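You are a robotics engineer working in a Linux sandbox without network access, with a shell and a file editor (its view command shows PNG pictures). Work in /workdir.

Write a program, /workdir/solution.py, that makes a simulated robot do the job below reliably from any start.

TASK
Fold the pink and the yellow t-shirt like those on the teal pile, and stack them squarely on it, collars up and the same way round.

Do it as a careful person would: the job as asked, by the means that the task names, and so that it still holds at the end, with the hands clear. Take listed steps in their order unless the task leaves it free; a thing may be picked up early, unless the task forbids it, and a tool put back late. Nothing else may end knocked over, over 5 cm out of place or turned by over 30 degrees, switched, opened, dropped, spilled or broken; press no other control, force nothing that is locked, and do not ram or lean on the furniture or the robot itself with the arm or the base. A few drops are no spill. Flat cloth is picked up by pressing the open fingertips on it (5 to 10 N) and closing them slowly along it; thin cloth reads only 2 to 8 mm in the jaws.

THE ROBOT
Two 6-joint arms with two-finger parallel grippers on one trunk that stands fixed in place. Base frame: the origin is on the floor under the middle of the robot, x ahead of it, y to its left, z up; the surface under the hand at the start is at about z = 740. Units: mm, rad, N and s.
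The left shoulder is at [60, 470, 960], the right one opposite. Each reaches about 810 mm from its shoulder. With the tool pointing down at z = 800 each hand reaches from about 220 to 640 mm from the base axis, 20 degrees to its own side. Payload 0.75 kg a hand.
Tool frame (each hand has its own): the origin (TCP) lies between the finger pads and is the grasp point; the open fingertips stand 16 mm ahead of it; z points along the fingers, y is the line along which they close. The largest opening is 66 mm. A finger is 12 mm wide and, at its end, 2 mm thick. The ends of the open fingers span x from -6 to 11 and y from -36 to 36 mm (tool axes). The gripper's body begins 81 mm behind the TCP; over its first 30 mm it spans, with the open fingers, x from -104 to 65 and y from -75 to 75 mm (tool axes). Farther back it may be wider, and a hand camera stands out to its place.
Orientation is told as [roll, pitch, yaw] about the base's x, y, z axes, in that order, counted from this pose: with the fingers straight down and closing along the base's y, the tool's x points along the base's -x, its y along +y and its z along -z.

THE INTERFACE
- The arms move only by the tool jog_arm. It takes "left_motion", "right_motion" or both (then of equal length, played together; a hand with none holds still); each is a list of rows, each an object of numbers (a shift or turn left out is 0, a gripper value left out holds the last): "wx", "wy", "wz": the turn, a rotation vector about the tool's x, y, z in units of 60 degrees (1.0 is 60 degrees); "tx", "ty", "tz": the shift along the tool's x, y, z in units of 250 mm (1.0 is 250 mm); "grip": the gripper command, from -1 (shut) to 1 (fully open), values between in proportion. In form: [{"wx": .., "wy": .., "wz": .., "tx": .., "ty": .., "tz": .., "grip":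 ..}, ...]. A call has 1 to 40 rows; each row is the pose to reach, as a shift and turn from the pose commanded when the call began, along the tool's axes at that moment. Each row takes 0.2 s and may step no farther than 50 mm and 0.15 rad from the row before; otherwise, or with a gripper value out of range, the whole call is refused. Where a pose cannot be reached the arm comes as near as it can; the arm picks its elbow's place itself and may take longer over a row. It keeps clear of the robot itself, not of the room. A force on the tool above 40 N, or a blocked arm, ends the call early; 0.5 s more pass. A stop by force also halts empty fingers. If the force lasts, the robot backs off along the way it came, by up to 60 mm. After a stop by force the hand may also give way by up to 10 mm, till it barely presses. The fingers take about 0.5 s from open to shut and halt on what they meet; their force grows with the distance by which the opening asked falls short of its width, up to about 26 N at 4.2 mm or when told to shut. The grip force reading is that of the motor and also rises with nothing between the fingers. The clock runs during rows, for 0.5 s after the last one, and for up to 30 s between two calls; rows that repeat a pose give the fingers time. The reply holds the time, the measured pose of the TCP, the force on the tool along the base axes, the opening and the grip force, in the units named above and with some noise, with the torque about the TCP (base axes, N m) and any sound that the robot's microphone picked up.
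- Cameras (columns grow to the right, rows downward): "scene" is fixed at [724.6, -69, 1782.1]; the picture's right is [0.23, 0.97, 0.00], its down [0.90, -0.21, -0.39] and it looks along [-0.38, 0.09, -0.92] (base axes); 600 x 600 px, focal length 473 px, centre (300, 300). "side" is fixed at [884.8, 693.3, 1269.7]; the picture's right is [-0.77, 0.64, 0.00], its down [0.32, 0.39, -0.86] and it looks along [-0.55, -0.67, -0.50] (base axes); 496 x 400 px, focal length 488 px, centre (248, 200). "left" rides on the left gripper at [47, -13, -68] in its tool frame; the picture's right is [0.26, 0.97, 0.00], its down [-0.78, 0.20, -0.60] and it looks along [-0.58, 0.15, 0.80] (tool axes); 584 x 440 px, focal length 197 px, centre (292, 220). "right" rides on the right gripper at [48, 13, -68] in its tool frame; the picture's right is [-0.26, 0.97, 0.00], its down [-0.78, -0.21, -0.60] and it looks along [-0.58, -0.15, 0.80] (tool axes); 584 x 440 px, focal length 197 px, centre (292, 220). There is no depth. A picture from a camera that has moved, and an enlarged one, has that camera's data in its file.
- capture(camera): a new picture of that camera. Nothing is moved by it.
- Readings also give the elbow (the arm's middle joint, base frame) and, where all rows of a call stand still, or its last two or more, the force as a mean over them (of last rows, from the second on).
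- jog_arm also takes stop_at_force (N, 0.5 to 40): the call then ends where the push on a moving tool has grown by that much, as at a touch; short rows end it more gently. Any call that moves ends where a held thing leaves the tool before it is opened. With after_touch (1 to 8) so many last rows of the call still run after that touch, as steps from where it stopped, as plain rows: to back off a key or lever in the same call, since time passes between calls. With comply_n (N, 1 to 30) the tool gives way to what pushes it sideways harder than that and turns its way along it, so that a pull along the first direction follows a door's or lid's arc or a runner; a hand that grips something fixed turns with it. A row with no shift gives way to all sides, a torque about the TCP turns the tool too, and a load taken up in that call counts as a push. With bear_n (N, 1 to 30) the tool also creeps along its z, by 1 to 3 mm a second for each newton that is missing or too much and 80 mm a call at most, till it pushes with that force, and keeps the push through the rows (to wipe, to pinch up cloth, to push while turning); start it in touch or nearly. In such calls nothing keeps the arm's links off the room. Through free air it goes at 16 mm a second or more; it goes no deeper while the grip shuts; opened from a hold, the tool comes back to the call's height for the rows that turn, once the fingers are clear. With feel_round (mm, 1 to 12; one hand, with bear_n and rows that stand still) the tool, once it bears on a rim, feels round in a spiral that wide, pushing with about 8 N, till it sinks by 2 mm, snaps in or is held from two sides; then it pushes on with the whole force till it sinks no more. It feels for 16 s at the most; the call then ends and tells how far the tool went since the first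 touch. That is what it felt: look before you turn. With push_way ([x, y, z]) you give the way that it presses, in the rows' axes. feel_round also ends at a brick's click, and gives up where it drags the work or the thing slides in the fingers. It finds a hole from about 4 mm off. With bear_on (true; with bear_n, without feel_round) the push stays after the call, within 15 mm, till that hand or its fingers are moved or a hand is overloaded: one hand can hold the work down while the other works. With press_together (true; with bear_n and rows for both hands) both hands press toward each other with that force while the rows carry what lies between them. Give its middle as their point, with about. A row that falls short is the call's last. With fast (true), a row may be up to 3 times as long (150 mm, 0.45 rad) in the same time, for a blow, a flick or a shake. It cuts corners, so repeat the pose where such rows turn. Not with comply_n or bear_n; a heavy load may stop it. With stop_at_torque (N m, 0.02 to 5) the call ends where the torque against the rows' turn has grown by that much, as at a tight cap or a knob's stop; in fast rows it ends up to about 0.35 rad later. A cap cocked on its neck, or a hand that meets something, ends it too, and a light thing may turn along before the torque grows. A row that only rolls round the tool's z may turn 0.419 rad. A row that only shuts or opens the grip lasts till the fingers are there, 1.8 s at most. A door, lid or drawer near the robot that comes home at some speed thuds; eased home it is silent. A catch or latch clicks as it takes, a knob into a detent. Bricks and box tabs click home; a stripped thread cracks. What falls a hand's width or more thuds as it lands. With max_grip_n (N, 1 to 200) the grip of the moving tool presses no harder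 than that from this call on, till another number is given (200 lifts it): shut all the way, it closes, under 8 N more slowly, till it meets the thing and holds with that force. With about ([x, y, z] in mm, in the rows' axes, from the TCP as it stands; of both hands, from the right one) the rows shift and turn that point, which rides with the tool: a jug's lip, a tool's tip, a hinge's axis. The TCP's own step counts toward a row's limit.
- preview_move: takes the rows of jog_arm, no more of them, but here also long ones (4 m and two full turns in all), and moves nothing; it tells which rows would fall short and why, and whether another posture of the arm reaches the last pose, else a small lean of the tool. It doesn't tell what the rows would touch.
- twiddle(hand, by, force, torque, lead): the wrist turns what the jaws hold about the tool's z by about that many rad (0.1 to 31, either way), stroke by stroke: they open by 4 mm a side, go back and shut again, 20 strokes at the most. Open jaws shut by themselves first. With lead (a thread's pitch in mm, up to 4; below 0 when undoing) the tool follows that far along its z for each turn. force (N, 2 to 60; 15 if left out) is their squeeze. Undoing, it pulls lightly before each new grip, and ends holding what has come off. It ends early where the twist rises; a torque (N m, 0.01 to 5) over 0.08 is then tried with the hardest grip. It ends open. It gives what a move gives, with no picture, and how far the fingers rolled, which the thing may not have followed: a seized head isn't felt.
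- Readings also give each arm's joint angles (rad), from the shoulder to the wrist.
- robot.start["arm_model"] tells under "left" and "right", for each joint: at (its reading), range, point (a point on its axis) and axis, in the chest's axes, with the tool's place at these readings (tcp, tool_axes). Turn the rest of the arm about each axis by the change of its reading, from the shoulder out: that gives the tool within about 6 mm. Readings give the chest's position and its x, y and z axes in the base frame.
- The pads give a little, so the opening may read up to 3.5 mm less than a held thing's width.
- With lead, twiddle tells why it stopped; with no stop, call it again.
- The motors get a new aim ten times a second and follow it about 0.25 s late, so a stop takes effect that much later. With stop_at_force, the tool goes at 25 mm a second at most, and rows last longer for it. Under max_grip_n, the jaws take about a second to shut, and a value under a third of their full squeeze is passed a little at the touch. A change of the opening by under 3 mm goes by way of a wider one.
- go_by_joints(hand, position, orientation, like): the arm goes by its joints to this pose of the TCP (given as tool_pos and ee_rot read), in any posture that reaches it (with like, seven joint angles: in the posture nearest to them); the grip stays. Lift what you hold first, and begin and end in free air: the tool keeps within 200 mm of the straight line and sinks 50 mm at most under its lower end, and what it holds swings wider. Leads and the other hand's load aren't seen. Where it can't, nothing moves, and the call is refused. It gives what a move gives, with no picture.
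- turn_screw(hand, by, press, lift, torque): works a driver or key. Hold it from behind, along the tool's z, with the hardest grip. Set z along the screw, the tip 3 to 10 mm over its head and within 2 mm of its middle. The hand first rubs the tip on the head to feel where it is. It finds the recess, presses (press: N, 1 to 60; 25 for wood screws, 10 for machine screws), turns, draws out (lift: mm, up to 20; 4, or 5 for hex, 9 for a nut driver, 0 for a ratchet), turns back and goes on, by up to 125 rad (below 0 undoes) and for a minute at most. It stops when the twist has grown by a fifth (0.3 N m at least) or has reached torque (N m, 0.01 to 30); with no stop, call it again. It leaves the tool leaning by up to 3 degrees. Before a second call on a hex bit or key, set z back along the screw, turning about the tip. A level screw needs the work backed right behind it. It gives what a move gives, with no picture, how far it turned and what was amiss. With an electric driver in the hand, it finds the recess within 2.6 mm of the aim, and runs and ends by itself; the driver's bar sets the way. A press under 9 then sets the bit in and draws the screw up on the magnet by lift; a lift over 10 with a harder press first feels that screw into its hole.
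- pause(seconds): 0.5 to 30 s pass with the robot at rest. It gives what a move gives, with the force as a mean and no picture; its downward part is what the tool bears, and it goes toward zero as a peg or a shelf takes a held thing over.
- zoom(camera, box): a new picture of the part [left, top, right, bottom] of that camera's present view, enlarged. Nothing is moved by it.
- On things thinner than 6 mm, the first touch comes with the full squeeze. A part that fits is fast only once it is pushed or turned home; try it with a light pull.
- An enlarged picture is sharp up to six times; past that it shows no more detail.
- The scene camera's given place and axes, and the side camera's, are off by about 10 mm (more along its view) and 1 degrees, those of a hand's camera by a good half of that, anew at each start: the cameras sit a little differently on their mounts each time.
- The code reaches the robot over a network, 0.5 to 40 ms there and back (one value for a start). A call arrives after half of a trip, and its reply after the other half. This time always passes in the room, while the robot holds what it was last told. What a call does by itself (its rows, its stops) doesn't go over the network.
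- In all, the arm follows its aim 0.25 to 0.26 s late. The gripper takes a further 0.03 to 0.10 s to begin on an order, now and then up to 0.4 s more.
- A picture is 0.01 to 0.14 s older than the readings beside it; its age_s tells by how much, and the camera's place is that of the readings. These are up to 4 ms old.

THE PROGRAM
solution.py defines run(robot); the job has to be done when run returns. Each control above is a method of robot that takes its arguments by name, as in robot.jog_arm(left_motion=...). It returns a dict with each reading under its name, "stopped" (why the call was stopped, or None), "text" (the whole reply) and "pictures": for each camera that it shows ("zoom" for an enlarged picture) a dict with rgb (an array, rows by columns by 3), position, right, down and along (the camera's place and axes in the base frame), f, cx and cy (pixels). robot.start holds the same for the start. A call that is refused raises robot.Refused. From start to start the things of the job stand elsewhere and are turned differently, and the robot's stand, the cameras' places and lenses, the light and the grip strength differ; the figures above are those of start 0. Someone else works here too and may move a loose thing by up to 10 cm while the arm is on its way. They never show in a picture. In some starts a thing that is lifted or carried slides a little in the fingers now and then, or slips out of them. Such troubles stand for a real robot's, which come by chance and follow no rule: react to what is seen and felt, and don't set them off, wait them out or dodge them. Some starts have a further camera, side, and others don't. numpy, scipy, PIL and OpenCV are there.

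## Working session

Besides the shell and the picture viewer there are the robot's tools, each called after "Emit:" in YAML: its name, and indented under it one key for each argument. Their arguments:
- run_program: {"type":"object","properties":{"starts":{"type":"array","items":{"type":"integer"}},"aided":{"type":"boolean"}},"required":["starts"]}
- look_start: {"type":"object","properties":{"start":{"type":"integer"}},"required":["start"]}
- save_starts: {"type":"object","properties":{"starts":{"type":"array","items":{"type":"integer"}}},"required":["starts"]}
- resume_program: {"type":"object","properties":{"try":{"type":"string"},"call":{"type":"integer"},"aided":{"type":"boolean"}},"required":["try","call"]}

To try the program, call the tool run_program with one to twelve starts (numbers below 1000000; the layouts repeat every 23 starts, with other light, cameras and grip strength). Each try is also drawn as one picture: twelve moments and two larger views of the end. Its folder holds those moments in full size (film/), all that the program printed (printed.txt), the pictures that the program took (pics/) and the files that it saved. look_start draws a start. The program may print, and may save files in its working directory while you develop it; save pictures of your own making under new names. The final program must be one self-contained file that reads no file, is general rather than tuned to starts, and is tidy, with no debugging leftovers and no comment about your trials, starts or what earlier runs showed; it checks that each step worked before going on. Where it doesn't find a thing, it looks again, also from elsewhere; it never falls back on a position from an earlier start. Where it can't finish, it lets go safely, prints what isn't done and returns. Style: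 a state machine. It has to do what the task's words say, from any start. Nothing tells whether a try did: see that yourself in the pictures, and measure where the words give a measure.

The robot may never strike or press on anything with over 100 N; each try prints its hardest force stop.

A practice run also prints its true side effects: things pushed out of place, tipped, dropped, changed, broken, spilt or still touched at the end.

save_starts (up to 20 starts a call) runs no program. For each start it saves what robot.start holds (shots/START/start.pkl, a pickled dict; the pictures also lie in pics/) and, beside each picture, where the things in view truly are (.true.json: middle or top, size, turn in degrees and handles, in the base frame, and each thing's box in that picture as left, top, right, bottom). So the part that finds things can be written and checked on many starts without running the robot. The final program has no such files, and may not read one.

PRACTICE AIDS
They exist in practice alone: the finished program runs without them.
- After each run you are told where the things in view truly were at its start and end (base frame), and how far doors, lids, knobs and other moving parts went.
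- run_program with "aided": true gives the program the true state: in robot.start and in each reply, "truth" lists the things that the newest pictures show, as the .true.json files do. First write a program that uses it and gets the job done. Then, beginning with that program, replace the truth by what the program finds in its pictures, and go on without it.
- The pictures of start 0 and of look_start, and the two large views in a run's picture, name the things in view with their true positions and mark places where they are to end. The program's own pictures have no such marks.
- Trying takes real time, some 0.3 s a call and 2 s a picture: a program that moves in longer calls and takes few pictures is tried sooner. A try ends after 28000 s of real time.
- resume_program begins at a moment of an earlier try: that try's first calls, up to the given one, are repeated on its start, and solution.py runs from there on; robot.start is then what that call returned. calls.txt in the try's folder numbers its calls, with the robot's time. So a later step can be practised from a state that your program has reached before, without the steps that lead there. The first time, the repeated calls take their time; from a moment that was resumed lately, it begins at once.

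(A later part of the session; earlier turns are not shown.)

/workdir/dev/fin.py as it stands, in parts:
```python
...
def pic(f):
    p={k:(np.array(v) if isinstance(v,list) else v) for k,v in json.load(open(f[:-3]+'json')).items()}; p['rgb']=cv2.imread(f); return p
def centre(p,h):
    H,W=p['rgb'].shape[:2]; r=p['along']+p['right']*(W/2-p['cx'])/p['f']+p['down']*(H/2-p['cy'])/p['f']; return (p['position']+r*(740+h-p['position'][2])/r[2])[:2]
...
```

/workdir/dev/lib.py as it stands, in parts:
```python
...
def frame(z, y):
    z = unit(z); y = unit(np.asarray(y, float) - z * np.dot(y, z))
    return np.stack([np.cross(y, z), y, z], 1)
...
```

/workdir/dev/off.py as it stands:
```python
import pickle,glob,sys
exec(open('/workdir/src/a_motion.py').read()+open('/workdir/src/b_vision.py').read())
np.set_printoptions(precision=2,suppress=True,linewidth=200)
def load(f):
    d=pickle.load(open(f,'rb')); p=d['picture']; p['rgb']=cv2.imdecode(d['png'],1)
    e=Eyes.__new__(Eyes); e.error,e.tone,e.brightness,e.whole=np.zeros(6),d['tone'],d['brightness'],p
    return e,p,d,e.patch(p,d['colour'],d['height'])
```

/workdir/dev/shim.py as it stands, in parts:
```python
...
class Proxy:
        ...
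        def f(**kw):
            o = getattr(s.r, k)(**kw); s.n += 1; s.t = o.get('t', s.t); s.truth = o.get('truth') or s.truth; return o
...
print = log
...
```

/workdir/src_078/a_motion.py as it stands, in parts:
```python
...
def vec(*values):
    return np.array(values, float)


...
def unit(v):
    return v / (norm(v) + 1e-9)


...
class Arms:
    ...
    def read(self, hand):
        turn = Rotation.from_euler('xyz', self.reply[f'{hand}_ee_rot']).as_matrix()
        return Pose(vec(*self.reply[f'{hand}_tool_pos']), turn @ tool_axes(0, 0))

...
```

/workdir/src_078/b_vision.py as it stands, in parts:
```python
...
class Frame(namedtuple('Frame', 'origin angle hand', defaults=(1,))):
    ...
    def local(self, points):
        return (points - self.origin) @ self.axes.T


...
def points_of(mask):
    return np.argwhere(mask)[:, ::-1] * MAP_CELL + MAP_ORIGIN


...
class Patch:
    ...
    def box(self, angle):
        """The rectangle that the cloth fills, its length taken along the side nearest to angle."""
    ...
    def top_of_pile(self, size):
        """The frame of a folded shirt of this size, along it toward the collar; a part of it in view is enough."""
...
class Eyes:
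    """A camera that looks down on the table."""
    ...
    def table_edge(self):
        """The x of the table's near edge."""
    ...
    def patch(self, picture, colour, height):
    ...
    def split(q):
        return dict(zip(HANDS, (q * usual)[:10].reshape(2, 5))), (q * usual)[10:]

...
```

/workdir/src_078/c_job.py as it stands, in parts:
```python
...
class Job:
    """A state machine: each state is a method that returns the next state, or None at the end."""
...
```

```bash
cd /workdir; cat src/b_vision.py; cat dev/shim.py; cat dev/b.sh; cat dev/h2.py
```

```text
# -------------------------------------------------------------------- vision

MAP_ORIGIN, MAP_CELL, MAP_SIZE = vec(100, -850), 2., (475, 850)
PILE_LENGTH, PILE_WIDTH, PILE_HEIGHT = 212., 180., 42.


def seam(*corners):
    """Points 8 mm apart along a line on the flat shirt, each as (down from the collar, across from the middle)."""
    corners = np.array(corners, float)
    run = np.r_[0, np.cumsum(norm(np.diff(corners, axis=0)))]
    return np.stack([np.interp(np.arange(0, run[-1], 8), run, values) for values in corners.T], -1)


HEM_LINES = [seam((330, -156), (427, -155), (427, 155), (330, 156))]
SIDE_LINES = [seam((427, 0), (427, 155), (210, 158)),                                       # hem and side seam
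              seam((45, 145), (25, 100), (15, 72), (9, 62), (0, 52), (6, 40), (12, 10))]    # shoulder and collar
CORNER_LINES = [seam((427, 0), (427, 155), (272, 157))]
SLEEVE_LINES = [seam((104, 244), (66, 187), (37, 128)), seam((104, 244), (186, 200), (183, 180))]


class Frame(namedtuple('Frame', 'origin angle hand', defaults=(1,))):
    """Axes on the table: the first points along angle, the second to its left, or its right with hand -1."""

    @property
    def axes(self):
        return np.stack([toward(self.angle), self.hand * toward(self.angle + 90)])

    def point(self, along, across):
        return self.origin + np.stack(np.broadcast_arrays(along, across), -1) @ self.axes

    def local(self, points):
        return (points - self.origin) @ self.axes.T


Box = namedtuple('Box', 'frame length width')


def projection(picture):
    """The matrix that takes a point of the base frame to a pixel."""
    lens = np.array([[picture['f'], 0, picture['cx']], [0, picture['f'], picture['cy']], [0, 0, 1]])
    turn = np.stack([picture['right'], picture['down'], picture['along']])
    return lens @ np.c_[turn, -turn @ picture['position']]


def pixel(picture, point):
    u, v, depth = projection(picture) @ vec(*point, 1)
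    return vec(u, v) / depth


def remounted(picture, error):
    """The picture with its camera shifted and turned by the six parts of the error."""
    turn = Rotation.from_rotvec(np.radians(error[3:])).as_matrix()
    return {**picture, 'position': picture['position'] + error[:3],
            **{axis: turn @ picture[axis] for axis in ('right', 'down', 'along')}}


def from_above(picture, height):
    """The picture as a map of the level plane at this height."""
    x, y = MAP_ORIGIN
    plane = np.array([[MAP_CELL, 0, x], [0, MAP_CELL, y], [0, 0, TABLE_Z + height], [0, 0, 1]])
    rgb = cv2.GaussianBlur(np.maximum(picture['rgb'], 1).astype(np.uint8), (3, 3), .8)
    return cv2.warpPerspective(rgb, projection(picture) @ plane, MAP_SIZE,
                               flags=cv2.INTER_LINEAR | cv2.WARP_INVERSE_MAP)


def chroma(rgb):
    return -np.diff(np.log(rgb.astype(np.float32) + 4), axis=-1)


def cells(points):
    column, row = np.moveaxis(np.rint((points - MAP_ORIGIN) / MAP_CELL).astype(int), -1, 0)
    return row.clip(0, MAP_SIZE[1] - 1), column.clip(0, MAP_SIZE[0] - 1)


def points_of(mask):
    return np.argwhere(mask)[:, ::-1] * MAP_CELL + MAP_ORIGIN


def grid(first, second):
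    return np.stack(np.meshgrid(first, second, indexing='ij'), -1)


def disc(radius):
    return cv2.getStructuringElement(cv2.MORPH_ELLIPSE, (2 * int(radius / MAP_CELL) + 1,) * 2)


def opened(mask, radius):
    return cv2.morphologyEx(mask.astype(np.uint8), cv2.MORPH_OPEN, disc(radius))


class Patch:
    """The cloth of one colour, seen from above."""

    def __init__(self, colour, height, camera, coloured, hidden):
        self.colour, self.height, self.camera = colour, height, camera
        contours, _ = cv2.findContours(cv2.morphologyEx(coloured, cv2.MORPH_CLOSE, disc(6)),
                                       cv2.RETR_EXTERNAL, cv2.CHAIN_APPROX_NONE)
        contour = max(contours, key=cv2.contourArea)
        self.mask = cv2.fillPoly(np.zeros_like(coloured), [contour], 1)
        self.outline = contour[:, 0] * MAP_CELL + MAP_ORIGIN
        self.hidden = cv2.dilate(hidden, disc(8)) > 0
        self.edges = self.outline[~self.hidden[cells(self.outline)]]
        self.points = points_of(self.mask)
        self.middle = self.points.mean(0)
        self.area = len(self.points) * MAP_CELL ** 2
        within, without = (cv2.distanceTransform(mask, cv2.DIST_L2, 5) for mask in (self.mask, 1 - self.mask))
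        self.depth = (within - without) * MAP_CELL
        self.printed = np.zeros_like(coloured)      # where it shows the white print
        self.creases = 0.                           # the share of it that lies in the shadow of creases

    def inside(self, point, depth, jaw=vec(0, 0)):
        """The point nearest to the given one that lies this deep in the cloth, as do those at jaw to either side."""
        room = np.min([self.depth[cells(self.points + k * jaw)] + 10 * abs(k) for k in (-1, 0, 1)], axis=0)
        deep = self.points[room >= min(depth, room.max())]
        return deep[norm(deep - point).argmin()]

    def corner(self, frame, way, among=True):
        """The point of the outline that lies farthest this way in the frame."""
        return self.outline[np.where(among, frame.local(self.outline) @ way, -np.inf).argmax()]

    def extent(self, frame, axis, position, band=8):
        """Where the cloth begins and ends along one axis of the frame, at a position on the other."""
        local = frame.local(self.points)
        distance = np.abs(local[:, 1 - axis] - position)
        values = local[distance < distance.min() + band, axis]
        return values.min(), values.max()

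    def box(self, angle):
        """The rectangle that the cloth fills, its length taken along the side nearest to angle."""
        centre, _, turn = cv2.minAreaRect(self.outline.astype(np.float32))
        start = Frame(vec(*centre), angle + wrap(turn - angle, 90))

        def misfit(q):
            return (np.abs(Frame(q[:2], q[2]).local(self.outline)) - q[3:] / 2).max(1)

        size = np.ptp(start.local(self.outline), axis=0) - 10
        q = least_squares(misfit, [*centre, start.angle, *size], loss='soft_l1', f_scale=3).x
        return Box(Frame(q[:2], q[2]), *q[3:])

    def top_of_pile(self, size):
        """The frame of a folded shirt of this size, along it toward the collar; a part of it in view is enough."""
        if len(self.edges) < 60:
            raise Mishap('too little of the pile is in view')
        shrink = (self.colour == 'teal') * (PILE_HEIGHT - 8) / (self.camera[2] - TABLE_Z)       # its sides show as well
        half = size / 2

        def misfit(q):
            frame = Frame(q[:2], q[2])
            below, local = frame.local(self.camera[:2]), frame.local(self.edges)
            high, low = half + shrink * np.maximum(0, below - half), -half + shrink * np.minimum(0, below + half)
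            return np.maximum(local - high, low - local).max(1)

        corner = vec(self.edges[:, 0].min() + half[0], self.edges[:, 1].max() - half[1])
        q = least_squares(misfit, [*corner, 0], loss='cauchy', f_scale=8).x
        return Frame(q[:2], q[2])

    def find(self, lines, anchor, hand, angles):
        """Lay lines of the flat shirt on the outline; gives the shirt's frame and the share of each line that fits."""
        line, starts = np.concatenate(lines), []
        inner = line + 25 * (vec(150, 0) - line) / norm(vec(150, 0) - line)[:, None]
        for angle in angles:
            turned = Frame(vec(0, 0), angle, hand)
            origins = self.outline[::2, None] - turned.point(*anchor)
            on, beside = (self.depth[cells(origins + turned.point(*points.T))] for points in (line, inner))
            cost = (np.minimum(np.abs(on), 20) + 20 * (beside < 0)).mean(1)
            starts.append((cost.min(), *origins[cost.argmin(), 0], angle))

        def misfit(q, points=line):
            places = (Frame(q[:2], q[2], hand).point(*points.T) - MAP_ORIGIN) / MAP_CELL
            return ndimage.map_coordinates(self.depth, places.T[::-1], order=1, output=float, mode='nearest')

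        q = least_squares(misfit, min(starts)[1:], loss='cauchy', f_scale=6, x_scale=[1, 1, .3]).x
        return Frame(q[:2], q[2], hand), [np.interp(np.abs(misfit(q, part)), [7, 20], [1, 0]).mean() for part in lines]

    def far_side(self, at_hem):
        """Fit the far half of a shirt that lies across the table, its hem likely on this side if one is given."""
        def merit(found):
            along, across = found[0].local(self.outline).T
            spilt = (along < -20) | (along > 450) | (across > np.where(along < 215, 265, 178))
            return vec(.65, .35) @ found[1] - spilt.mean() - .15 * found[0].hand * SIDE.get(at_hem, 0)

        sleeve = self.far_sleeve()
        return max((self.find(SIDE_LINES, (427, 140), hand, np.arange(-33, 34, 3) - 90 * hand)
                    for hand in ([sleeve.hand] if sleeve else [1, -1])), key=merit)

    def far_hem(self):
        """The shirt's frame if its hem is the far edge, or None."""
        frame, fits = self.find(HEM_LINES, (427, 140), 1, np.arange(-36, 37, 3))
        return frame if fits[0] > .9 and not self.hidden[cells(frame.point(427, vec(-150, 150)))].any() else None

    def far_corner(self):
        """The place of a hem corner that points away from the robot, or None."""
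        frame, fits = self.find(CORNER_LINES, (427, 140), 1, np.arange(-78, -11, 3))
        corner = frame.point(427, 155)
        return corner if fits[0] > .9 and corner[0] > self.outline[:, 0].max() - 25 else None

    def far_sleeve(self):
        """The shirt's frame as given by a sleeve that sticks out from the far edge, or None."""
        def spilt(frame):
            along, across = frame.local(self.points).T
            return ((along < -20) | (along > 470) | (np.abs(across) > np.where(along < 215, 265, 200))).mean()

        found = []
        for hand in (1, -1):
            frame, fits = self.find(SLEEVE_LINES, (98, 235), hand, 180 + hand * np.arange(-10, 111, 4))
            armpit, cuff = cells(frame.point(205, 180)), cells(frame.point(104, 244))
            clear = self.depth[armpit] < -5 and not (self.hidden[armpit] or self.hidden[cuff])
            if min(fits) > .85 and clear and spilt(frame) < .03:
                found.append(frame)
        return min(found, key=spilt, default=None)

    def print_share(self, frame, along, across):
        """How much of this part of the cloth shows the white print."""
        return self.printed[cells(frame.point(*grid(np.arange(*along, 2), np.arange(*across, 2)).T))].mean()

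    def print_is_upright(self, angle):
        """Whether the print shows, its slim lower part pointing no other way than away from a collar at this angle."""
        marks = points_of(self.printed)
        if len(marks) < 100:
            return False
        density = cv2.GaussianBlur(self.printed.astype(np.float32), (0, 0), 12 / MAP_CELL)
        upward = marks[density[cells(marks)].argmax()] - marks.mean(0)
        return norm(upward) < 15 or abs(wrap(angle_of(upward) - angle)) < 55


class Eyes:
    """A camera that looks down on the table."""

    def __init__(self, robot, camera, error):
        self.robot, self.camera, self.error = robot, camera, error
        self.whole = None                               # its last whole picture
        self.tone, self.brightness = vec(0, 0), 0.      # how it shows the bare table

    def capture(self):
        self.whole = remounted(self.robot.capture(camera=self.camera)['pictures'][self.camera], self.error)
        return self.whole

    def zoom(self, xy, size):
        u, v, depth = projection(self.whole) @ vec(*xy, TABLE_Z, 1)
        rows, columns = self.whole['rgb'].shape[:2]
        half = int(min(size / 2 * self.whole['f'] / depth, rows / 2, columns / 2))
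        u, v = int(np.clip(u / depth, half, columns - half)), int(np.clip(v / depth, half, rows - half))
        reply = self.robot.zoom(camera=self.camera, box=[u - half, v - half, u + half, v + half])
        return remounted(reply['pictures']['zoom'], self.error)

    def learn_table(self, xy):
        """Learn the table's colour from the area round xy."""
        top = from_above(self.capture(), 0)[cells(xy + grid(np.arange(-155, 155, 6), np.arange(-250, 250, 6)))]
        top = top[top[..., 1] >= .75 * np.percentile(top[..., 1], 75)]
        self.tone, self.brightness = np.median(chroma(top), 0), np.median(top[:, 1])

    def table_edge(self):
        """The x of the table's near edge."""
        self.learn_table(vec(625, 0))
        xs = np.arange(130, 560, 2.)
        profile = np.median(from_above(self.whole, 0)[cells(grid(xs, np.arange(-110, 110, 2)))], axis=1)
        unlike = 3 * norm(chroma(profile) - self.tone) + np.abs(np.log((profile[:, 1] + 4) / self.brightness))
        step = np.minimum(unlike[:-6], .8) - unlike[6:]
        beyond = np.maximum.accumulate(unlike[::-1])[::-1][6:]
        return xs[3:-3][(step - beyond).argmax()]

    def patch(self, picture, colour, height):
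        view = from_above(picture, height)
        red, yellow = np.moveaxis(chroma(view) - self.tone, -1, 0)
        strength = {'yellow': np.where(red > -.15, yellow / .64, 0),
                    'pink': np.where((red > .08) & (yellow < .05), (red - yellow) / .66, 0),
                    'teal': -red / .85}[colour]
        strength = strength * np.interp(view[..., 1], [240, 252], [1, 2])       # glare washes colours out
        lit = view.max(-1) > .27 * self.brightness
        sure = opened((strength > .3) & lit, 8) > 0
        if sure.sum() * MAP_CELL ** 2 < 2500:
            return None
        level = min(1, np.percentile(strength[sure], 35))
        coloured = opened((strength > .45 * level) & lit, 4)
        dark = view.max(-1) < np.where(yellow < -.1, .8, .45) * self.brightness        # the arms are black and grey
        patch = Patch(colour, height, picture['position'], coloured, opened(dark & (coloured == 0), 6))
        patch.printed = (strength < .55 * level) & (view[..., 1] > .8 * self.brightness) & (patch.depth > 4)
        shade = cv2.GaussianBlur(view[..., 0].astype(np.float32), (0, 0), .7)
        grooves, inner = shade < .88 * cv2.morphologyEx(shade, cv2.MORPH_CLOSE, disc(14)), patch.depth > 14
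        patch.creases = (grooves & inner).sum() / max(1, inner.sum())
        return patch

    def look(self, colour, height=4.):
        """The cloth of this colour, from an enlarged picture, or None."""
        rough = self.patch(self.capture(), colour, height)
        if rough is None:
            return None
        low, high = rough.outline.min(0), rough.outline.max(0)
        return self.patch(self.zoom((low + high) / 2, norm(high - low) + 100), colour, height)

    def require_unmoved(self, patch):
        now = self.patch(self.capture(), patch.colour, patch.height)
        if now and (cv2.dilate(patch.mask | patch.hidden, disc(10))[cells(now.points)] == 0).sum() > 350:
            raise Moved(f'the {patch.colour} cloth has been moved')

    def fingertip(self, picture, pose):
        """The pixel at which the picture shows the tips of shut fingers, or None."""
        tip = pose.tip
        sight = tip - picture['position']
        forward = unit((pose.axes[:, 2] - sight * pose.axes[2, 2] / sight[2])[:2])
        view = from_above(picture, tip[2] - TABLE_Z)
        black = (view.max(-1) < .5 * self.brightness) & (np.ptp(view, axis=-1) < .25 * view.max(-1) + 4)
        around = cv2.circle(np.zeros(black.shape, np.uint8), [int(i) for i in cells(tip[:2])[::-1]], 35, 1, -1)
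        parts, count = ndimage.label(black & (around > 0))
        if not count:
            return None
        dark = points_of(parts == 1 + np.bincount(parts.ravel())[1:].argmax())
        ahead = dark @ forward
        end = dark[ahead > ahead.max() - 6]
        if len(dark) < 100 or norm(np.ptp(end, axis=0)) > 26 or norm(end - tip[:2]).max() > 67:
            return None
        return pixel(picture, vec(*(end.mean(0) + 4 * forward), tip[2]))


def fit_errors(sightings, touches):
    """The joint offsets and the camera error that best explain where fingertips were seen and met the table."""
    usual = vec(*[1.1, .6, .6, 2.7, 2.7] * 2, 7, 7, 15, .7, .7, .7)

    def split(q):
        return dict(zip(HANDS, (q * usual)[:10].reshape(2, 5))), (q * usual)[10:]

    def misfit(q, tolerance):
        offsets, error = split(q)
        seen = [(pixel(remounted(picture, error), with_joints_turned(h, pose, offsets[h]).tip) - spot)
                * 900 / picture['f'] for h, pose, picture, spot in sightings]
        felt = [with_joints_turned(h, pose, offsets[h]).lowest - TABLE_Z for h, pose in touches]
        misses = [vec(1.5 * miss) for miss in felt] + seen
        return np.concatenate([1.5 * q, *(miss / (1 + (norm(miss) / tolerance) ** 2) ** .4 for miss in misses)])

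    q = np.zeros(16)
    for tolerance in 12, 4:
        q = least_squares(misfit, q, args=(tolerance,), ftol=1e-3).x
    return split(q)




# ===== dev shim
import pickle, glob, time, traceback, functools
np.set_printoptions(precision=0, suppress=True, linewidth=200)
def log(*a):
    with open('log.txt', 'a') as f: f.write(' '.join(map(str, a)) + '\n')
class Proxy:
    def __init__(s, r): s.r, s.n, s.start, s.Refused, s.t, s.truth = r, 0, r.start, r.Refused, 0, None
    def __getattr__(s, k):
        def f(**kw):
            o = getattr(s.r, k)(**kw); s.n += 1; s.t = o.get('t', s.t); s.truth = o.get('truth') or s.truth; return o
        return f
G = {'state': '', 'hist': [], 'k': 0}
def _wrap(cls, name, after):
    f = getattr(cls, name)
    @functools.wraps(f)
    def g(s, *a, **k):
        o = f(s, *a, **k); after(s, o, *a, **k); return o
    setattr(cls, name, g)
_move = Arms.move
def move(s, *legs):
    try: _move(s, *legs)
    finally:
        L = s.reply; ex = [l for l in L['text'].split('\n') if not l.startswith(('t:', 'left_', 'right_', 'chest')) and l and 'joints allow' not in l and 'stops so far' not in l]
        log(f"  mv#{s.robot.n} t{L['t']}", *[f"{h[0]}:{s.measured(h).tip-vec(0,0,740)} e{s.measured(h).tcp-s.aim[h].tcp} Fz{L[h+'_contact_force'][2]:.0f} w{L[h+'_gripper_width']}" for h in HANDS], L['stopped'] or '', (ex, [L[h+'_joint angles'] for h in HANDS]) if ex else '')
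Arms.move = move
def _save(s, o, picture, colour, height):
    G['view'] = (picture, height, 0, o)
_wrap(Eyes, 'patch', _save)
def _look(s, o, colour, height=4.):
    if o is None: return
    G['k'] += 1; G['name'] = f"v{G['k']:02d}_{s.robot.n}_{G['state']}"; p, h, off, _ = G['view']
    G['im'] = from_above(p, h)[..., ::-1].copy(); G['mid'] = (o.outline.min(0) + o.outline.max(0)) / 2; _flush()
    pickle.dump(dict(picture={k: v for k, v in p.items() if k != 'rgb'}, png=cv2.imencode('.png', p['rgb'])[1], height=h, offset=off, tone=s.tone, brightness=s.brightness, colour=colour), open(G['name'] + '.pkl', 'wb'))
def _flush():
    r, c = cells(G['mid']); im = np.pad(G['im'], ((170, 170), (170, 170), (0, 0)))
    cv2.imwrite(G['name'] + '.jpg', im[r:r + 340, c:c + 340].transpose(1, 0, 2)[::-1, ::-1])
def _px(p): return tuple(int(v) for v in cells(p)[::-1])
def _poly(P): cv2.polylines(G['im'], [np.array([_px(p) for p in P])], True, (255, 0, 0), 1); _flush()
_wrap(Eyes, 'look', _look)
def _fs(s, o, *a):
    log('  fit', o[0].point(213, 0), f'{o[0].angle:.0f}', '/'.join('%.0f' % (100 * v) for v in o[1]), f'A{s.area/1000:.0f} p{s.print_share(o[0], (75, 215), (-25, 60)):.2f}', *[round(s.extent(o[0], 1, d)[0]) for d in (70, 220, 380)])
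    if min(o[1][:2]) > .4:
        for l in SIDE_LINES: cv2.polylines(G['im'], [np.array([_px(p) for p in o[0].point(*l.T)])], False, (255, 0, 0), 1)
    _flush()
_wrap(Patch, 'far_side', _fs)
def _bx(s, o, a):
    log('  box', o.frame.origin, f'{o.frame.angle:.0f} {o.length:.0f}x{o.width:.0f} ext', np.ptp(o.frame.local(s.outline), axis=0), f'c{100*s.creases:.0f}'); _poly([o.frame.point(i * o.length / 2, j * o.width / 2) for i, j in ((1, 1), (1, -1), (-1, -1), (-1, 1))])
_wrap(Patch, 'box', _bx)
_wrap(Patch, 'top_of_pile', lambda s, o, *a: o and (log('  pile', o.origin, round(o.angle, 1)), _poly([o.point(i * 106, j * 90) for i, j in ((1, 1), (1, -1), (-1, -1), (-1, 1))])))
_pinch = Job.pinch
def pinch(s, patch, wishes, *a, **k):
    for w in wishes.values(): cv2.circle(G['im'], _px(w[0]), 4, (255, 0, 0), -1)
    _flush(); log('  pinch', {h: w[0] for h, w in wishes.items()}); return _pinch(s, patch, wishes, *a, **k)
Job.pinch = pinch
def _state(name):
    f = getattr(Job, name)
    @functools.wraps(f)
    def g(s):
        r = s.arms.robot; G['state'] = name; log(f'STATE {name} call {r.n} t {r.t}' + (f' span {s.shirt.span:.0f}' if name in ('walk','spread') else f' edge {s.edge:.0f}' if name=='make_room' else ''))
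        d = {k: v for k, v in vars(s).items() if k not in ('arms', 'eyes')}
        G['hist'].append(dict(n=r.n, t=s.arms.reply['t'], k=G['k'], state=name, job=enc(d), aim=enc(s.arms.aim), sent=enc(s.arms.sent), offsets=s.arms.offsets, eyes={k: v for k, v in vars(s.eyes).items() if k not in ('robot', 'whole')}, pos=[s.arms.reply[h + '_tool_pos'] for h in HANDS]))
        pickle.dump(G['hist'], open('state.pkl', 'wb'))
        if STOP(s, name): return None
        return f(s)
    setattr(Job, name, g)
def enc(o):
    if isinstance(o, Shirt): return ('@Shirt', enc(vars(o)))
    if isinstance(o, (Pose, Frame, Box, Layer)): return ('@' + type(o).__name__, [enc(v) for v in o])
    if type(o) is dict: return {k: enc(v) for k, v in o.items()}
    return [enc(v) for v in o] if type(o) is list else o
def dec(o):
    if type(o) is tuple and isinstance(o[0], str) and o[0][0] == '@':
        if o[0] != '@Shirt': return globals()[o[0][1:]](*dec(o[1]))
        s = Shirt(''); vars(s).update(dec(o[1])); return s
    if type(o) is dict: return {k: dec(v) for k, v in o.items()}
    return [dec(v) for v in o] if type(o) is list else o
STOP = lambda job, name: False
SETUP = lambda job: None
def run(robot):
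    try:
        for n, f in list(vars(Job).items()):
            if callable(f) and not hasattr(f, '__wrapped__') and f.__code__.co_argcount == 1 and n not in ('put_down', 'turn_back_overhang', 'see_pile') and not n.startswith('_'): _state(n)
        r = Proxy(robot); resumed = 'left_tool_pos' not in r.start or r.start['t'] > 1
        if resumed: r.start = {**robot.pause(seconds=.5), 'pictures': robot.capture(camera='scene')['pictures']}
        job = Job(r); state = 'survey'
        if resumed:
            H = [h for f in sorted(glob.glob('/workdir/runs/*/state.pkl')) for h in pickle.load(open(f, 'rb'))]
            h = min(H, key=lambda h: round(abs(h['t'] + .6 - r.start['t']) + norm(np.array(h['pos']) - [r.start[k + '_tool_pos'] for k in HANDS]).sum(), 1))
            vars(job).update(dec(h['job'])); job.arms.aim = dec(h['aim']); job.arms.sent = dec(h['sent']); job.arms.offsets = h['offsets']; vars(job.eyes).update(h['eyes']); state = h['state']; r.n = h['n'] + 2; G['k'] = h['k']
        job.run(getattr(job, SETUP(job) or state)); log('END', r.t)
    except Exception as e:
        log(traceback.format_exc())
print = log
_fe = fit_errors
def fit_errors(S, T):
    pickle.dump(([(h, tuple(q), {k: v for k, v in p.items() if k != 'rgb'}, u) for h, q, p, u in S], [(h, tuple(q)) for h, q in T]), open('cal.pkl', 'wb'))
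    o, e = _fe(S, T); f = lambda a: ','.join('%.1f' % v for v in a); g = lambda a: ','.join('%.0f' % v for v in a)
    log('  cal', f(o[LEFT]), f(o[RIGHT]), f(e))
    log('  res', g(norm(pixel(remounted(p, e), with_joints_turned(h, q, o[h]).tip) - u) * 900 / p['f'] for h, q, p, u in S), g(with_joints_turned(h, q, o[h]).lowest - 740 for h, q in T))
    return o, e

def side(job, P, size=420):
    r = job.arms.robot
    if 'side' not in G:
        try: G['side'] = r.capture(camera='side')['pictures']['side']
        except Exception: G['side'] = None
    p = G['side']
    if p is None: return
    u, v = pixel(p, vec(*P)); H, W = p['rgb'].shape[:2]; k = min(size / 2 * p['f'] / norm(vec(*P) - p['position']), H / 2); u = np.clip(u, k, W - k); v = np.clip(v, k, H - k)
    im = r.zoom(camera='side', box=[int(u - k), int(v - k), int(u + k), int(v + k)])['pictures']['zoom']['rgb']; G['k'] += 1
    cv2.imwrite(f"v{G['k']:02d}_{r.n}_side{G['state']}.jpg", cv2.resize(im[..., ::-1], (340, 340), interpolation=cv2.INTER_AREA))
def truth(job, tag):
    T = job.arms.robot.truth or []
    T = T.get('things', T) if isinstance(T, dict) else T
    log('  true', tag, *[t['name'].replace('folded ', '')[0] + str(vec(*t['centre']) - [0, 0, 740]) + (f"top{t['top_z']-740:.0f}" if 'neck' in t else '') for t in T if 'shirt' in t['name'] and ('teal' in t['name'] or t['centre'][2] > 775)])
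def final_view(job):
    r = job.arms.robot; xy = job.home - 230 * toward(radial(RIGHT, job.home))
    job.arms.move(Leg({RIGHT: at(RIGHT, xy, 300)}, OPEN, step=120), rest(2))
    p = r.capture(camera='right')['pictures']['right']; truth(job, 'end'); P = vec(*job.home, 800)
    u, v = pixel(p, P); H, W = p['rgb'].shape[:2]; k = 190 * p['f'] / norm(P - p['position']); u = np.clip(u, k, W - k); v = np.clip(v, k, H - k)
    im = r.zoom(camera='right', box=[int(u - k), int(v - k), int(u + k), int(v + k)])['pictures']['zoom']['rgb']; G['k'] += 1
    cv2.imwrite(f"v{G['k']:02d}_{r.n}_final.jpg", cv2.resize(im[..., ::-1], (340, 340), interpolation=cv2.INTER_AREA))
_wrap(Patch, 'print_share', lambda s, o, f, a, b: a[0] < 0 and log(f'  print {o:.2f}'))
#!/bin/bash
# build dev solution: src + shim + stdin
cd /workdir; cat src/a_motion.py src/b_vision.py src/c_job.py dev/shim.py - > solution.py; python3 -m py_compile solution.py
def STOP(job,name):
    if name=='lift': side(job,(*job.ready_place,780))
    if name=='inspect': side(job,(*job.pile.origin,790),330); truth(job,'')
    if name=='report' and job.home is not None:
        try: final_view(job)
        except Mishap: pass
    return job.arms.robot.t>(560 if name=="pick" else 640 if name in("trail","stretch") else 900)
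```

```bash
cd /workdir; cat dev/fin.py dev/seq.py dev/g.py; grep -n STATE runs/074_start215/log.txt | head -60
```

```text
"""fin.py dirs: top views at the stacking place (bare pile, +yellow, +pink) from plain runs' pics; ALL=a:b shows all zooms in that range"""
exec(open('/workdir/dev/off.py').read())
import json,os
def pic(f):
    p={k:(np.array(v) if isinstance(v,list) else v) for k,v in json.load(open(f[:-3]+'json')).items()}; p['rgb']=cv2.imread(f); return p
def centre(p,h):
    H,W=p['rgb'].shape[:2]; r=p['along']+p['right']*(W/2-p['cx'])/p['f']+p['down']*(H/2-p['cy'])/p['f']; return (p['position']+r*(740+h-p['position'][2])/r[2])[:2]
def top(p,c,h,S,W):
    k=S/W; M=np.array([[0,-k,c[0]+S/2],[-k,0,c[1]+S/2],[0,0,740+h],[0,0,1]])
    return cv2.warpPerspective(cv2.GaussianBlur(p['rgb'],(3,3),.8),projection(p)@M,(W,W),flags=cv2.INTER_LINEAR|cv2.WARP_INVERSE_MAP)
ims=[]; W=int(os.environ.get('W',190))
for d in sys.argv[1:]:
    fs=sorted(glob.glob(d+'/pics/*_zoom.png'),key=lambda f:int(f.split('/')[-1].split('_')[0])); tag=d.split('start')[-1]
    if 'ALL' in os.environ:
        a,b=map(int,os.environ['ALL'].split(':'))
        for f in fs[a:b]:
            p=pic(f); im=top(p,centre(p,5),5,560,W); cv2.putText(im,tag+' '+f.split('/')[-1][:3],(2,12),0,.42,(0,0,200),1); ims.append(im)
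        continue
    P=[(f,p) for f in fs[-26:] for p in [pic(f)] if p['position'][2]>1400 and -235<centre(p,50)[1]<-105 and centre(p,50)[0]<540]
    def kind(p):
        n=p['rgb'].shape[0]; b,g,r=np.median(p['rgb'][n//3:-n//3,n//3:-n//3].reshape(-1,3),0); return 0 if g>r else 1 if b<.8*g else 2
    S=[[q for q in P if kind(q[1])==k] for k in range(3)]; c=centre(S[0][-1][1],40) if S[0] else vec(430,-190)
    for k,s in enumerate(S):
        if not s: ims.append(np.zeros((W,W,3),np.uint8)); continue
        im=top(s[-1][1],c,40+20*k,320,W); cv2.putText(im,tag,(2,12),0,.42,(0,0,200),1); ims.append(im)
cols=int(os.environ.get('COLS',9)); ims+=[ims[0]*0]*(-len(ims)%cols)
cv2.imwrite('/workdir/view/t.png',np.vstack([np.hstack(ims[i:i+cols]) for i in range(0,len(ims),cols)]))
"""seq.py N dirs: the N scene zooms before the first teal zoom"""
src=open('/workdir/dev/fin.py').read(); exec(src[:src.index('ims=[]')])
ims=[]; W=170; N=int(sys.argv[1]); M=int(os.environ.get('M',0))
for d in sys.argv[2:]:
    fs=sorted(glob.glob(d+'/pics/*_zoom.png'),key=lambda f:int(f.split('/')[-1].split('_')[0])); tag=d.split('start')[-1]
    def teal(f):
        im=cv2.imread(f).astype(int); return (im[...,1]>im[...,2]+30).mean()>.08
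    i=next(i for i in range(len(fs)-24,len(fs)) if teal(fs[i]))
    for f in fs[i-N:i-M]:
        p=pic(f); im=top(p,centre(p,5),5,500,W); cv2.putText(im,tag+' '+f.split('/')[-1][:3],(2,12),0,.42,(0,0,200),1); ims.append(im)
cols=N-M
cv2.imwrite('/workdir/view/t.png',np.vstack([np.hstack(ims[i:i+cols]) for i in range(0,len(ims),cols)]))
"""g.py W COLS dirs... : tiles v*.jpg (env F regex filter, N max per dir, C crop px, ROW=1 one row per dir)"""
import sys,glob,os,re,cv2,numpy as np
w,cols=int(sys.argv[1]),int(sys.argv[2]); ims=[]; E=os.environ; c=int(E.get('C',0))
for d in sys.argv[3:]:
    fs=[f for f in sorted(glob.glob(d+'/v*.jpg')) if re.search(E.get('F','.'),os.path.basename(f))]
    n=int(E.get('N',99)); fs=fs[int(E.get('K',0)):]; fs=fs[:n] if n>0 else fs[n:]
    for f in fs:
        im=cv2.imread(f); im=cv2.resize(im[c:340-c,c:340-c],(w,w),interpolation=cv2.INTER_AREA if w<340-2*c else cv2.INTER_CUBIC)
        cv2.putText(im,d.split('start')[-1]+' '+os.path.basename(f)[4:-4],(2,12),0,.42,(0,0,200),1); ims.append(im)
    if 'N' in E: ims+=[np.zeros((w,w,3),np.uint8)]*(abs(n)-len(fs))
ims+=[np.zeros((w,w,3),np.uint8)]*(-len(ims)%cols)
cv2.imwrite('/workdir/view/t.png',np.vstack([np.hstack(ims[i:i+cols]) for i in range(0,len(ims),cols)]))
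1:STATE survey call 0 t 0
3:STATE calibrate call 6 t 2.3
44:STATE make_room call 50 t 43.7 edge 218
54:STATE plan call 62 t 54.0
55:STATE pick call 62 t 54.0
59:STATE trail call 67 t 58.2
65:STATE stretch call 73 t 71.0
71:STATE spread call 78 t 78.0 span 498
78:STATE stretch call 84 t 89.3
82:STATE spread call 87 t 93.8 span 392
87:STATE turn_over call 92 t 103.0
92:STATE stretch call 97 t 107.3
96:STATE spread call 100 t 111.7 span 390
101:STATE turn_over call 105 t 120.6
106:STATE first_side call 110 t 124.6
113:STATE second_side call 117 t 136.9
121:STATE square_up call 125 t 147.5
123:STATE halve call 127 t 147.5
132:STATE smooth call 138 t 161.4
142:STATE swing call 149 t 176.5
146:STATE swing call 154 t 184.0
148:STATE set_aside call 156 t 184.0
157:STATE set_aside call 167 t 194.7
158:STATE plan call 169 t 194.7
159:STATE pick call 169 t 194.7
168:STATE pick call 180 t 204.3
172:STATE trail call 185 t 208.4
178:STATE stretch call 191 t 221.4
184:STATE spread call 196 t 228.2 span 484
191:STATE stretch call 202 t 238.9
195:STATE spread call 205 t 243.4 span 390
200:STATE turn_over call 210 t 252.7
205:STATE first_side call 215 t 256.6
212:STATE second_side call 222 t 268.5
220:STATE square_up call 230 t 278.4
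222:STATE halve call 232 t 278.4
231:STATE smooth call 243 t 292.0
241:STATE swing call 254 t 307.3
245:STATE swing call 259 t 315.1
247:STATE plan call 261 t 315.1
248:STATE fetch_pile call 261 t 315.1
261:STATE plan call 276 t 328.1
262:STATE bring call 276 t 328.1
263:STATE swing call 278 t 328.1
265:STATE scoop call 280 t 328.1
277:STATE lift call 293 t 343.2
283:STATE flip call 300 t 350.6
285:STATE withdraw call 301 t 353.4
289:STATE inspect call 304 t 366.9
292:STATE plan call 307 t 366.9
293:STATE bring call 307 t 366.9
302:STATE swing call 318 t 378.4
304:STATE scoop call 320 t 378.4
316:STATE lift call 333 t 392.8
320:STATE flip call 337 t 398.6
322:STATE withdraw call 338 t 401.2
326:STATE inspect call 341 t 414.7
329:STATE plan call 344 t 414.7
330:STATE return_pile call 344 t 414.7
346:STATE plan call 362 t 429.3
```

Emit:
resume_program:
  try: "074_start215"
  call: 117

```text
start 215: the program ran to its end; ended at 196 s after 48 calls; force stops 0; side effects: none; picture: runs/079_start215/film.png
truly, at the start (base frame, mm): pink t-shirt middle [318.0, 405.0, 766.0], its own corners (two of the hem, then the upper outer ends) [[334.0, 394.0, 741.0], [314.0, 458.0, 741.0], [301.0, 498.0, 745.0], [366.0, 318.0, 741.0]], the middle of its top edge [344.0, 517.0, 741.0], 24% lying open; yellow t-shirt middle [283.0, -391.0, 766.0], its own corners (two of the hem, then the upper outer ends) [[271.0, -377.0, 741.0], [271.0, -444.0, 741.0], [271.0, -486.0, 745.0], [264.0, -294.0, 741.0]], the middle of its top edge [224.0, -490.0, 741.0], 24% lying open
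truly, at the end (base frame, mm): pink t-shirt middle [392.0, 41.0, 752.0], its own corners (two of the hem, then the upper outer ends) [[450.0, 155.0, 763.0], [336.0, 123.0, 766.0], [441.0, 44.0, 749.0], [369.0, 68.0, 757.0]], the middle of its top edge [370.0, 146.0, 742.0], 26% lying open; yellow t-shirt middle [284.0, -439.0, 763.0], its own corners (two of the hem, then the upper outer ends) [[274.0, -421.0, 741.0], [268.0, -490.0, 741.0], [264.0, -532.0, 745.0], [275.0, -324.0, 741.0]], the middle of its top edge [219.0, -531.0, 742.0], 25% lying open; folded teal t-shirt middle [545.0, -395.0, 771.0], turned -89.0 degrees; folded teal t-shirt middle [555.0, -391.0, 750.0], turned -91.0 degrees; laundry basket middle [670.0, 550.0, 775.0], turned -85.0 degrees
```

```bash
cd /workdir; rm -f view/t.png; N=6 F='second|square_up|smooth|swing' python3 dev/g.py 300 6 runs/079* runs/074_start215; cat runs/079*/log.txt | cut -c1-170; sed -n 113,145p runs/074_start215/log.txt | grep -E 'box|fit'
```

```text
STATE second_side call 119 t 0
  fit [421.   6.] -88 100/100 A105 p0.00 -75 -90 -89
  pinch {'left': array([628., 112.]), 'right': array([ 576., -192.])}
  mv#122 t140.7 l:[630. 106.  36.] e[ -3.  -1. -11.] Fz-0 w36.2 r:[ 572. -188.   46.] e[-1.  1.  2.] Fz2 w35.9  
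  mv#124 t142.2 l:[633.  99.   6.] e[  6. -14.  21.] Fz11 w3.0 r:[ 572. -182.    2.] e[ 5. 11. 19.] Fz11 w1.9  
  mv#125 t144.9 l:[447.  92.  26.] e[6. 3. 9.] Fz11 w3.0 r:[ 484. -180.   24.] e[4. 3. 8.] Fz2 w1.9  
  mv#128 t146.2 l:[410.  91.  12.] e[ 4.  2. -8.] Fz-5 w23.2 r:[ 447. -184.   17.] e[ 2.  1. -3.] Fz-5 w23.2  
  mv#129 t148.5 l:[406.  93. 109.] e[  0.   4. -12.] Fz-7 w0.0 r:[ 441. -189.  110.] e[ -4.  -4. -10.] Fz-8 w0.3  
  mv#130 t149.8 l:[332. 477. 238.] e[ 2. -3. -7.] Fz-5 w0.0 r:[ 323. -478.  239.] e[-7.  2. -6.] Fz-5 w0.3  
STATE square_up call 130 t 149.8
  box [416. -15.] 96 403x183 ext [419. 195.] c25
STATE halve call 132 t 149.8
  box [416. -15.] 276 402x183 ext [421. 195.] c25
  pinch {'left': array([ 365., -208.]), 'right': array([ 510., -199.])}
  mv#135 t152.5 l:[ 366. -189.   40.] e[ 4.  9. -9.] Fz4 w43.0 r:[ 508. -192.   50.] e[-2. -1.  1.] Fz3 w42.8  
  mv#137 t154.5 l:[ 373. -194.    9.] e[19. -3. 22.] Fz10 w4.4 r:[ 512. -183.    7.] e[ 4. 10. 15.] Fz12 w3.5  
  mv#138 t156.2 l:[ 371. -160.  208.] e[  4.   6. -27.] Fz-5 w4.1 r:[ 496. -141.  221.] e[ -5.  -1. -13.] Fz-5 w3.5  
  mv#141 t159.7 l:[350.  14.  23.] e[ 2. -3. -5.] Fz-4 w4.1 r:[481.  43.  29.] e[-1. -1.  3.] Fz3 w3.5  
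  mv#142 t161.9 l:[346.  19. 116.] e[ -2.   2. -13.] Fz-6 w0.1 r:[481.  41. 114.] e[ -1.  -2. -13.] Fz-5 w0.0  
  mv#143 t163.6 l:[325. 475. 241.] e[-5. -5. -4.] Fz-3 w0.1 r:[ 333. -477.  241.] e[ 3.  3. -4.] Fz2 w0.0  
STATE smooth call 143 t 163.6
  box [409.  33.] 95 208x194 ext [225. 210.] c32
  mv#146 t165.9 l:[416. -10.  30.] e[2. 5. 2.] Fz6 w66.1 r:[415. -44.  11.] e[ 2.  6. 13.] Fz6 w66.1  
  mv#147 t168.7 l:[399. 179.  70.] e[ 1. -2. -5.] Fz-7 w66.1 r:[412. -48.  89.] e[ -6.  -3. -10.] Fz-5 w66.1  
  mv#148 t170.3 l:[471.  -6.  26.] e[ 1.  4. -2.] Fz6 w43.1 r:[461. -40.  10.] e[ 2.  7. 13.] Fz6 w42.8  
  mv#149 t173.0 l:[453. 184.  70.] e[ 1. -1. -6.] Fz-7 w43.1 r:[458. -44.  87.] e[ -6.  -3. -11.] Fz-6 w42.8  
  mv#150 t174.7 l:[362. -15.  27.] e[ 2.  4. -1.] Fz5 w43.1 r:[374. -46.  14.] e[ 5.  8. 14.] Fz8 w42.8  
  mv#151 t177.4 l:[345. 174.  73.] e[ 2. -2. -3.] Fz-6 w43.1 r:[370. -52.  89.] e[ -1.  -2. -10.] Fz-4 w42.8  
  mv#152 t179.3 l:[329. 475. 243.] e[-1. -5. -2.] Fz-3 w0.3 r:[ 325. -479.  236.] e[-5.  0. -9.] Fz-5 w0.0  
  box [404.  34.] 96 210x189 ext [227. 199.] c24
STATE smooth call 154 t 179.3
  box [404.  34.] 96 210x189 ext [227. 199.] c24
  mv#157 t182.0 l:[412.  -9.  28.] e[ 2.  5. -0.] Fz5 w65.7 r:[415. -45.  11.] e[ 5.  5. 12.] Fz6 w65.9  
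  mv#158 t184.8 l:[391. 180.  74.] e[ 1. -3. -2.] Fz-8 w65.7 r:[413. -49.  89.] e[ -1.  -4. -10.] Fz-5 w65.9  
  mv#159 t186.3 l:[465.  -6.  27.] e[ 0.  2. -0.] Fz4 w42.4 r:[456. -39.   9.] e[ 1.  7. 12.] Fz6 w43.2  
  mv#160 t189.1 l:[444. 186.  72.] e[-1. -2. -4.] Fz-5 w42.4 r:[456. -44.  87.] e[ -4.  -4. -11.] Fz-5 w43.1  
  mv#161 t190.7 l:[360. -15.  26.] e[ 4.  5. -2.] Fz5 w42.4 r:[367. -48.  14.] e[ 3.  6. 14.] Fz10 w43.1  
  mv#162 t193.6 l:[340. 178.  72.] e[ 5.  2. -3.] Fz-7 w42.4 r:[365. -52.  93.] e[-3. -2. -6.] Fz-5 w43.1  
  mv#163 t195.4 l:[330. 476. 241.] e[ 0. -4. -4.] Fz-3 w0.0 r:[ 325. -476.  244.] e[-5.  3. -2.] Fz-4 w0.0  
  box [402.  37.] 98 209x189 ext [227. 199.] c17
STATE swing call 165 t 195.4
END 195.4
  fit [421.   6.] -88 100/100 A105 p0.00 -74 -90 -89
  box [417. -14.] 93 398x178 ext [415. 189.] c28
  box [417. -14.] 273 398x178 ext [415. 189.] c27
  box [414.  35.] 94 205x186 ext [224. 207.] c39
  box [413.  37.] 95 207x192 ext [225. 203.] c8
  box [413.  37.] 95 206x192 ext [225. 203.] c8
```

View /workdir/view/t.png

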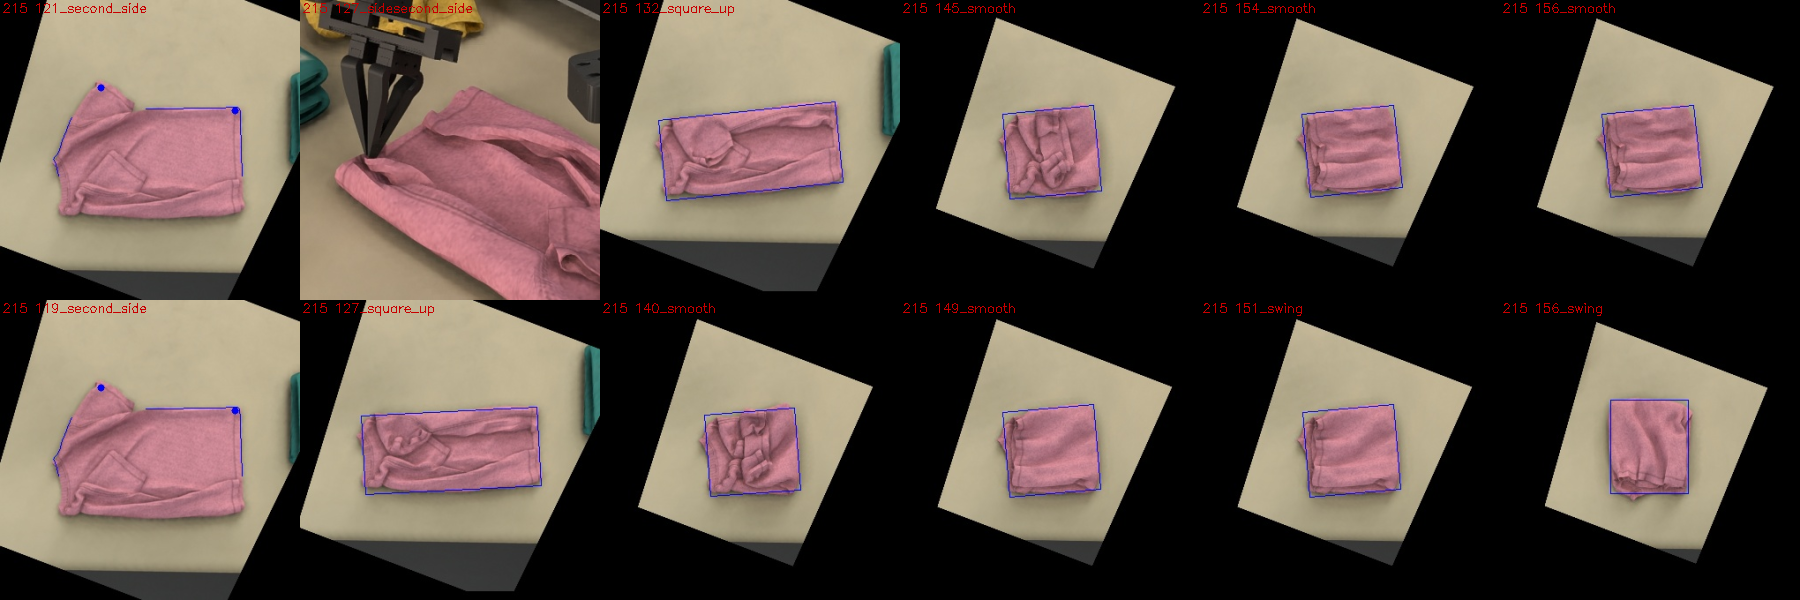

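```bash
cd /workdir; cat dev/off.py | head -30; cat > dev/dim.py <<'E'
"""dim.py dirs: final box/extents of each layer from plain runs' pics"""
src=open('/workdir/dev/fin.py').read(); exec(src[:src.index('ims=[]')])
class R:
    def __init__(s,p): s.p=p
    def capture(s,camera): return {'pictures':{camera:s.p}}
def rgb(p): return {**p,'rgb':p['rgb'][...,::-1].copy()}
for d in sys.argv[1:]:
    key=lambda f:int(f.split('/')[-1].split('_')[0])
    fs=sorted(glob.glob(d+'/pics/*_zoom.png'),key=key); tag=d.split('start')[-1]
    sc=sorted(glob.glob(d+'/pics/*_scene.png'),key=key)[1]
    e=Eyes(R(rgb(pic(sc))),'scene',np.zeros(6)); edge=e.table_edge()
    P=[(f,p) for f in fs[-26:] for p in [pic(f)] if p['position'][2]>1400 and -235<centre(p,50)[1]<-105 and centre(p,50)[0]<540]
    def kind(p):
        n=p['rgb'].shape[0]; b,g,r=np.median(p['rgb'][n//3:-n//3,n//3:-n//3].reshape(-1,3),0); return 0 if g>r else 1 if b<.8*g else 2
    S=[[q for q in P if kind(q[1])==k] for k in range(3)]
    if not S[0]: print(tag,'-'); continue
    F=e.patch(rgb(S[0][-1][1]),'teal',39).top_of_pile(vec(212,180)); out=f'{tag} edge{edge:.0f}'
    for k,c in (1,'yellow'),(2,'pink'):
        if not S[k]: continue
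        p=e.patch(rgb(S[k][-1][1]),c,39+21*k); b=p.box(F.angle); l=F.local(p.outline); o=F.local(b.frame.origin)
        out+=f' | {c[0]} {b.length:.0f}x{b.width:.0f} off{o[0]:.0f},{o[1]:.0f} a{b.frame.angle-F.angle:.0f} x[{l[:,0].min():.0f},{l[:,0].max():.0f}] y[{l[:,1].min():.0f},{l[:,1].max():.0f}] pr{F.local(points_of(p.printed)).mean(0)[1]:.0f}'
    print(out)
E
python3 dev/dim.py runs/078*; cat > dev/h_x.py <<'E'
_fo=Job.fold_over
def fold_over(self, ways, outward=1.):
    _fo(self,{h:w+24*unit(w) for h,w in ways.items()},outward)
Job.fold_over=fold_over
def STOP(job,name): return name=='swing'
E
dev/b.sh < dev/h_x.py
```

```text
import pickle,glob,sys
exec(open('/workdir/src/a_motion.py').read()+open('/workdir/src/b_vision.py').read())
np.set_printoptions(precision=2,suppress=True,linewidth=200)
def load(f):
    d=pickle.load(open(f,'rb')); p=d['picture']; p['rgb']=cv2.imdecode(d['png'],1)
    e=Eyes.__new__(Eyes); e.error,e.tone,e.brightness,e.whole=np.zeros(6),d['tone'],d['brightness'],p
    return e,p,d,e.patch(p,d['colour'],d['height'])
212 edge304 | y 204x187 off4,1 a2 x[-101,117] y[-103,98] pr-5 | p 203x203 off2,2 a2 x[-109,118] y[-108,106] pr16
214 edge330 | y 206x177 off1,7 a6 x[-106,121] y[-92,105] pr3 | p 208x192 off-3,4 a5 x[-112,111] y[-101,108] pr-11
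216 edge364 | y 221x212 off-6,9 a6 x[-121,119] y[-112,120] pr13 | p 185x210 off1,7 a4 x[-105,101] y[-102,118] pr-14
219 edge362 | y 192x203 off2,-18 a4 x[-103,113] y[-130,92] pr8 | p 200x171 off-1,-5 a6 x[-108,114] y[-113,86] pr-2
221 edge250 | y 205x218 off1,-5 a4 x[-107,115] y[-125,109] pr10 | p 199x200 off-1,-12 a-2 x[-105,111] y[-115,90] pr-21
222 edge290 | y 205x181 off-2,12 a3 x[-109,112] y[-88,103] pr8 | p 188x210 off-5,0 a1 x[-102,101] y[-112,109] pr-58
224 edge304 | y 195x209 off-6,-1 a5 x[-116,102] y[-111,107] pr-4 | p 202x185 off-2,3 a3 x[-108,106] y[-91,100] pr5
226 edge362 | y 202x181 off2,-2 a-1 x[-101,115] y[-95,91] pr-0 | p 206x178 off-4,3 a5 x[-111,117] y[-95,95] pr-2
230 edge322 | y 205x182 off4,7 a9 x[-110,123] y[-101,105] pr4 | p 190x195 off-1,2 a0 x[-104,106] y[-98,107] pr5
231 edge258 | y 200x228 off7,-7 a2 x[-102,122] y[-129,111] pr12 | p 193x188 off-2,-9 a-0 x[-107,104] y[-107,89] pr-16
232 edge262 | y 192x221 off12,-5 a2 x[-96,122] y[-125,109] pr20 | p 195x191 off3,-1 a3 x[-102,106] y[-102,102] pr-21
250 edge464 | y 217x180 off1,-1 a1 x[-111,126] y[-94,93] pr-3 | p 205x170 off-6,3 a-1 x[-112,112] y[-85,93] pr6
```

Emit:
resume_program:
  try: "074_start215"
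  call: 117

```text
start 215: the program ran to its end; ended at 179 s after 34 calls; force stops 0; side effects: none; picture: runs/080_start215/film.png
truly, at the start (base frame, mm): pink t-shirt middle [318.0, 405.0, 766.0], its own corners (two of the hem, then the upper outer ends) [[334.0, 394.0, 741.0], [314.0, 458.0, 741.0], [301.0, 498.0, 745.0], [366.0, 318.0, 741.0]], the middle of its top edge [344.0, 517.0, 741.0], 24% lying open; yellow t-shirt middle [283.0, -391.0, 766.0], its own corners (two of the hem, then the upper outer ends) [[271.0, -377.0, 741.0], [271.0, -444.0, 741.0], [271.0, -486.0, 745.0], [264.0, -294.0, 741.0]], the middle of its top edge [224.0, -490.0, 741.0], 24% lying open
truly, at the end (base frame, mm): pink t-shirt middle [395.0, 53.0, 752.0], its own corners (two of the hem, then the upper outer ends) [[424.0, 154.0, 756.0], [376.0, 122.0, 753.0], [451.0, 46.0, 746.0], [387.0, 98.0, 760.0]], the middle of its top edge [389.0, 151.0, 742.0], 24% lying open; yellow t-shirt middle [284.0, -439.0, 763.0], its own corners (two of the hem, then the upper outer ends) [[274.0, -421.0, 741.0], [268.0, -490.0, 741.0], [264.0, -532.0, 745.0], [275.0, -324.0, 741.0]], the middle of its top edge [219.0, -531.0, 742.0], 25% lying open; folded teal t-shirt middle [545.0, -395.0, 771.0], turned -89.0 degrees; folded teal t-shirt middle [555.0, -391.0, 750.0], turned -91.0 degrees; laundry basket middle [670.0, 550.0, 775.0], turned -85.0 degrees
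```

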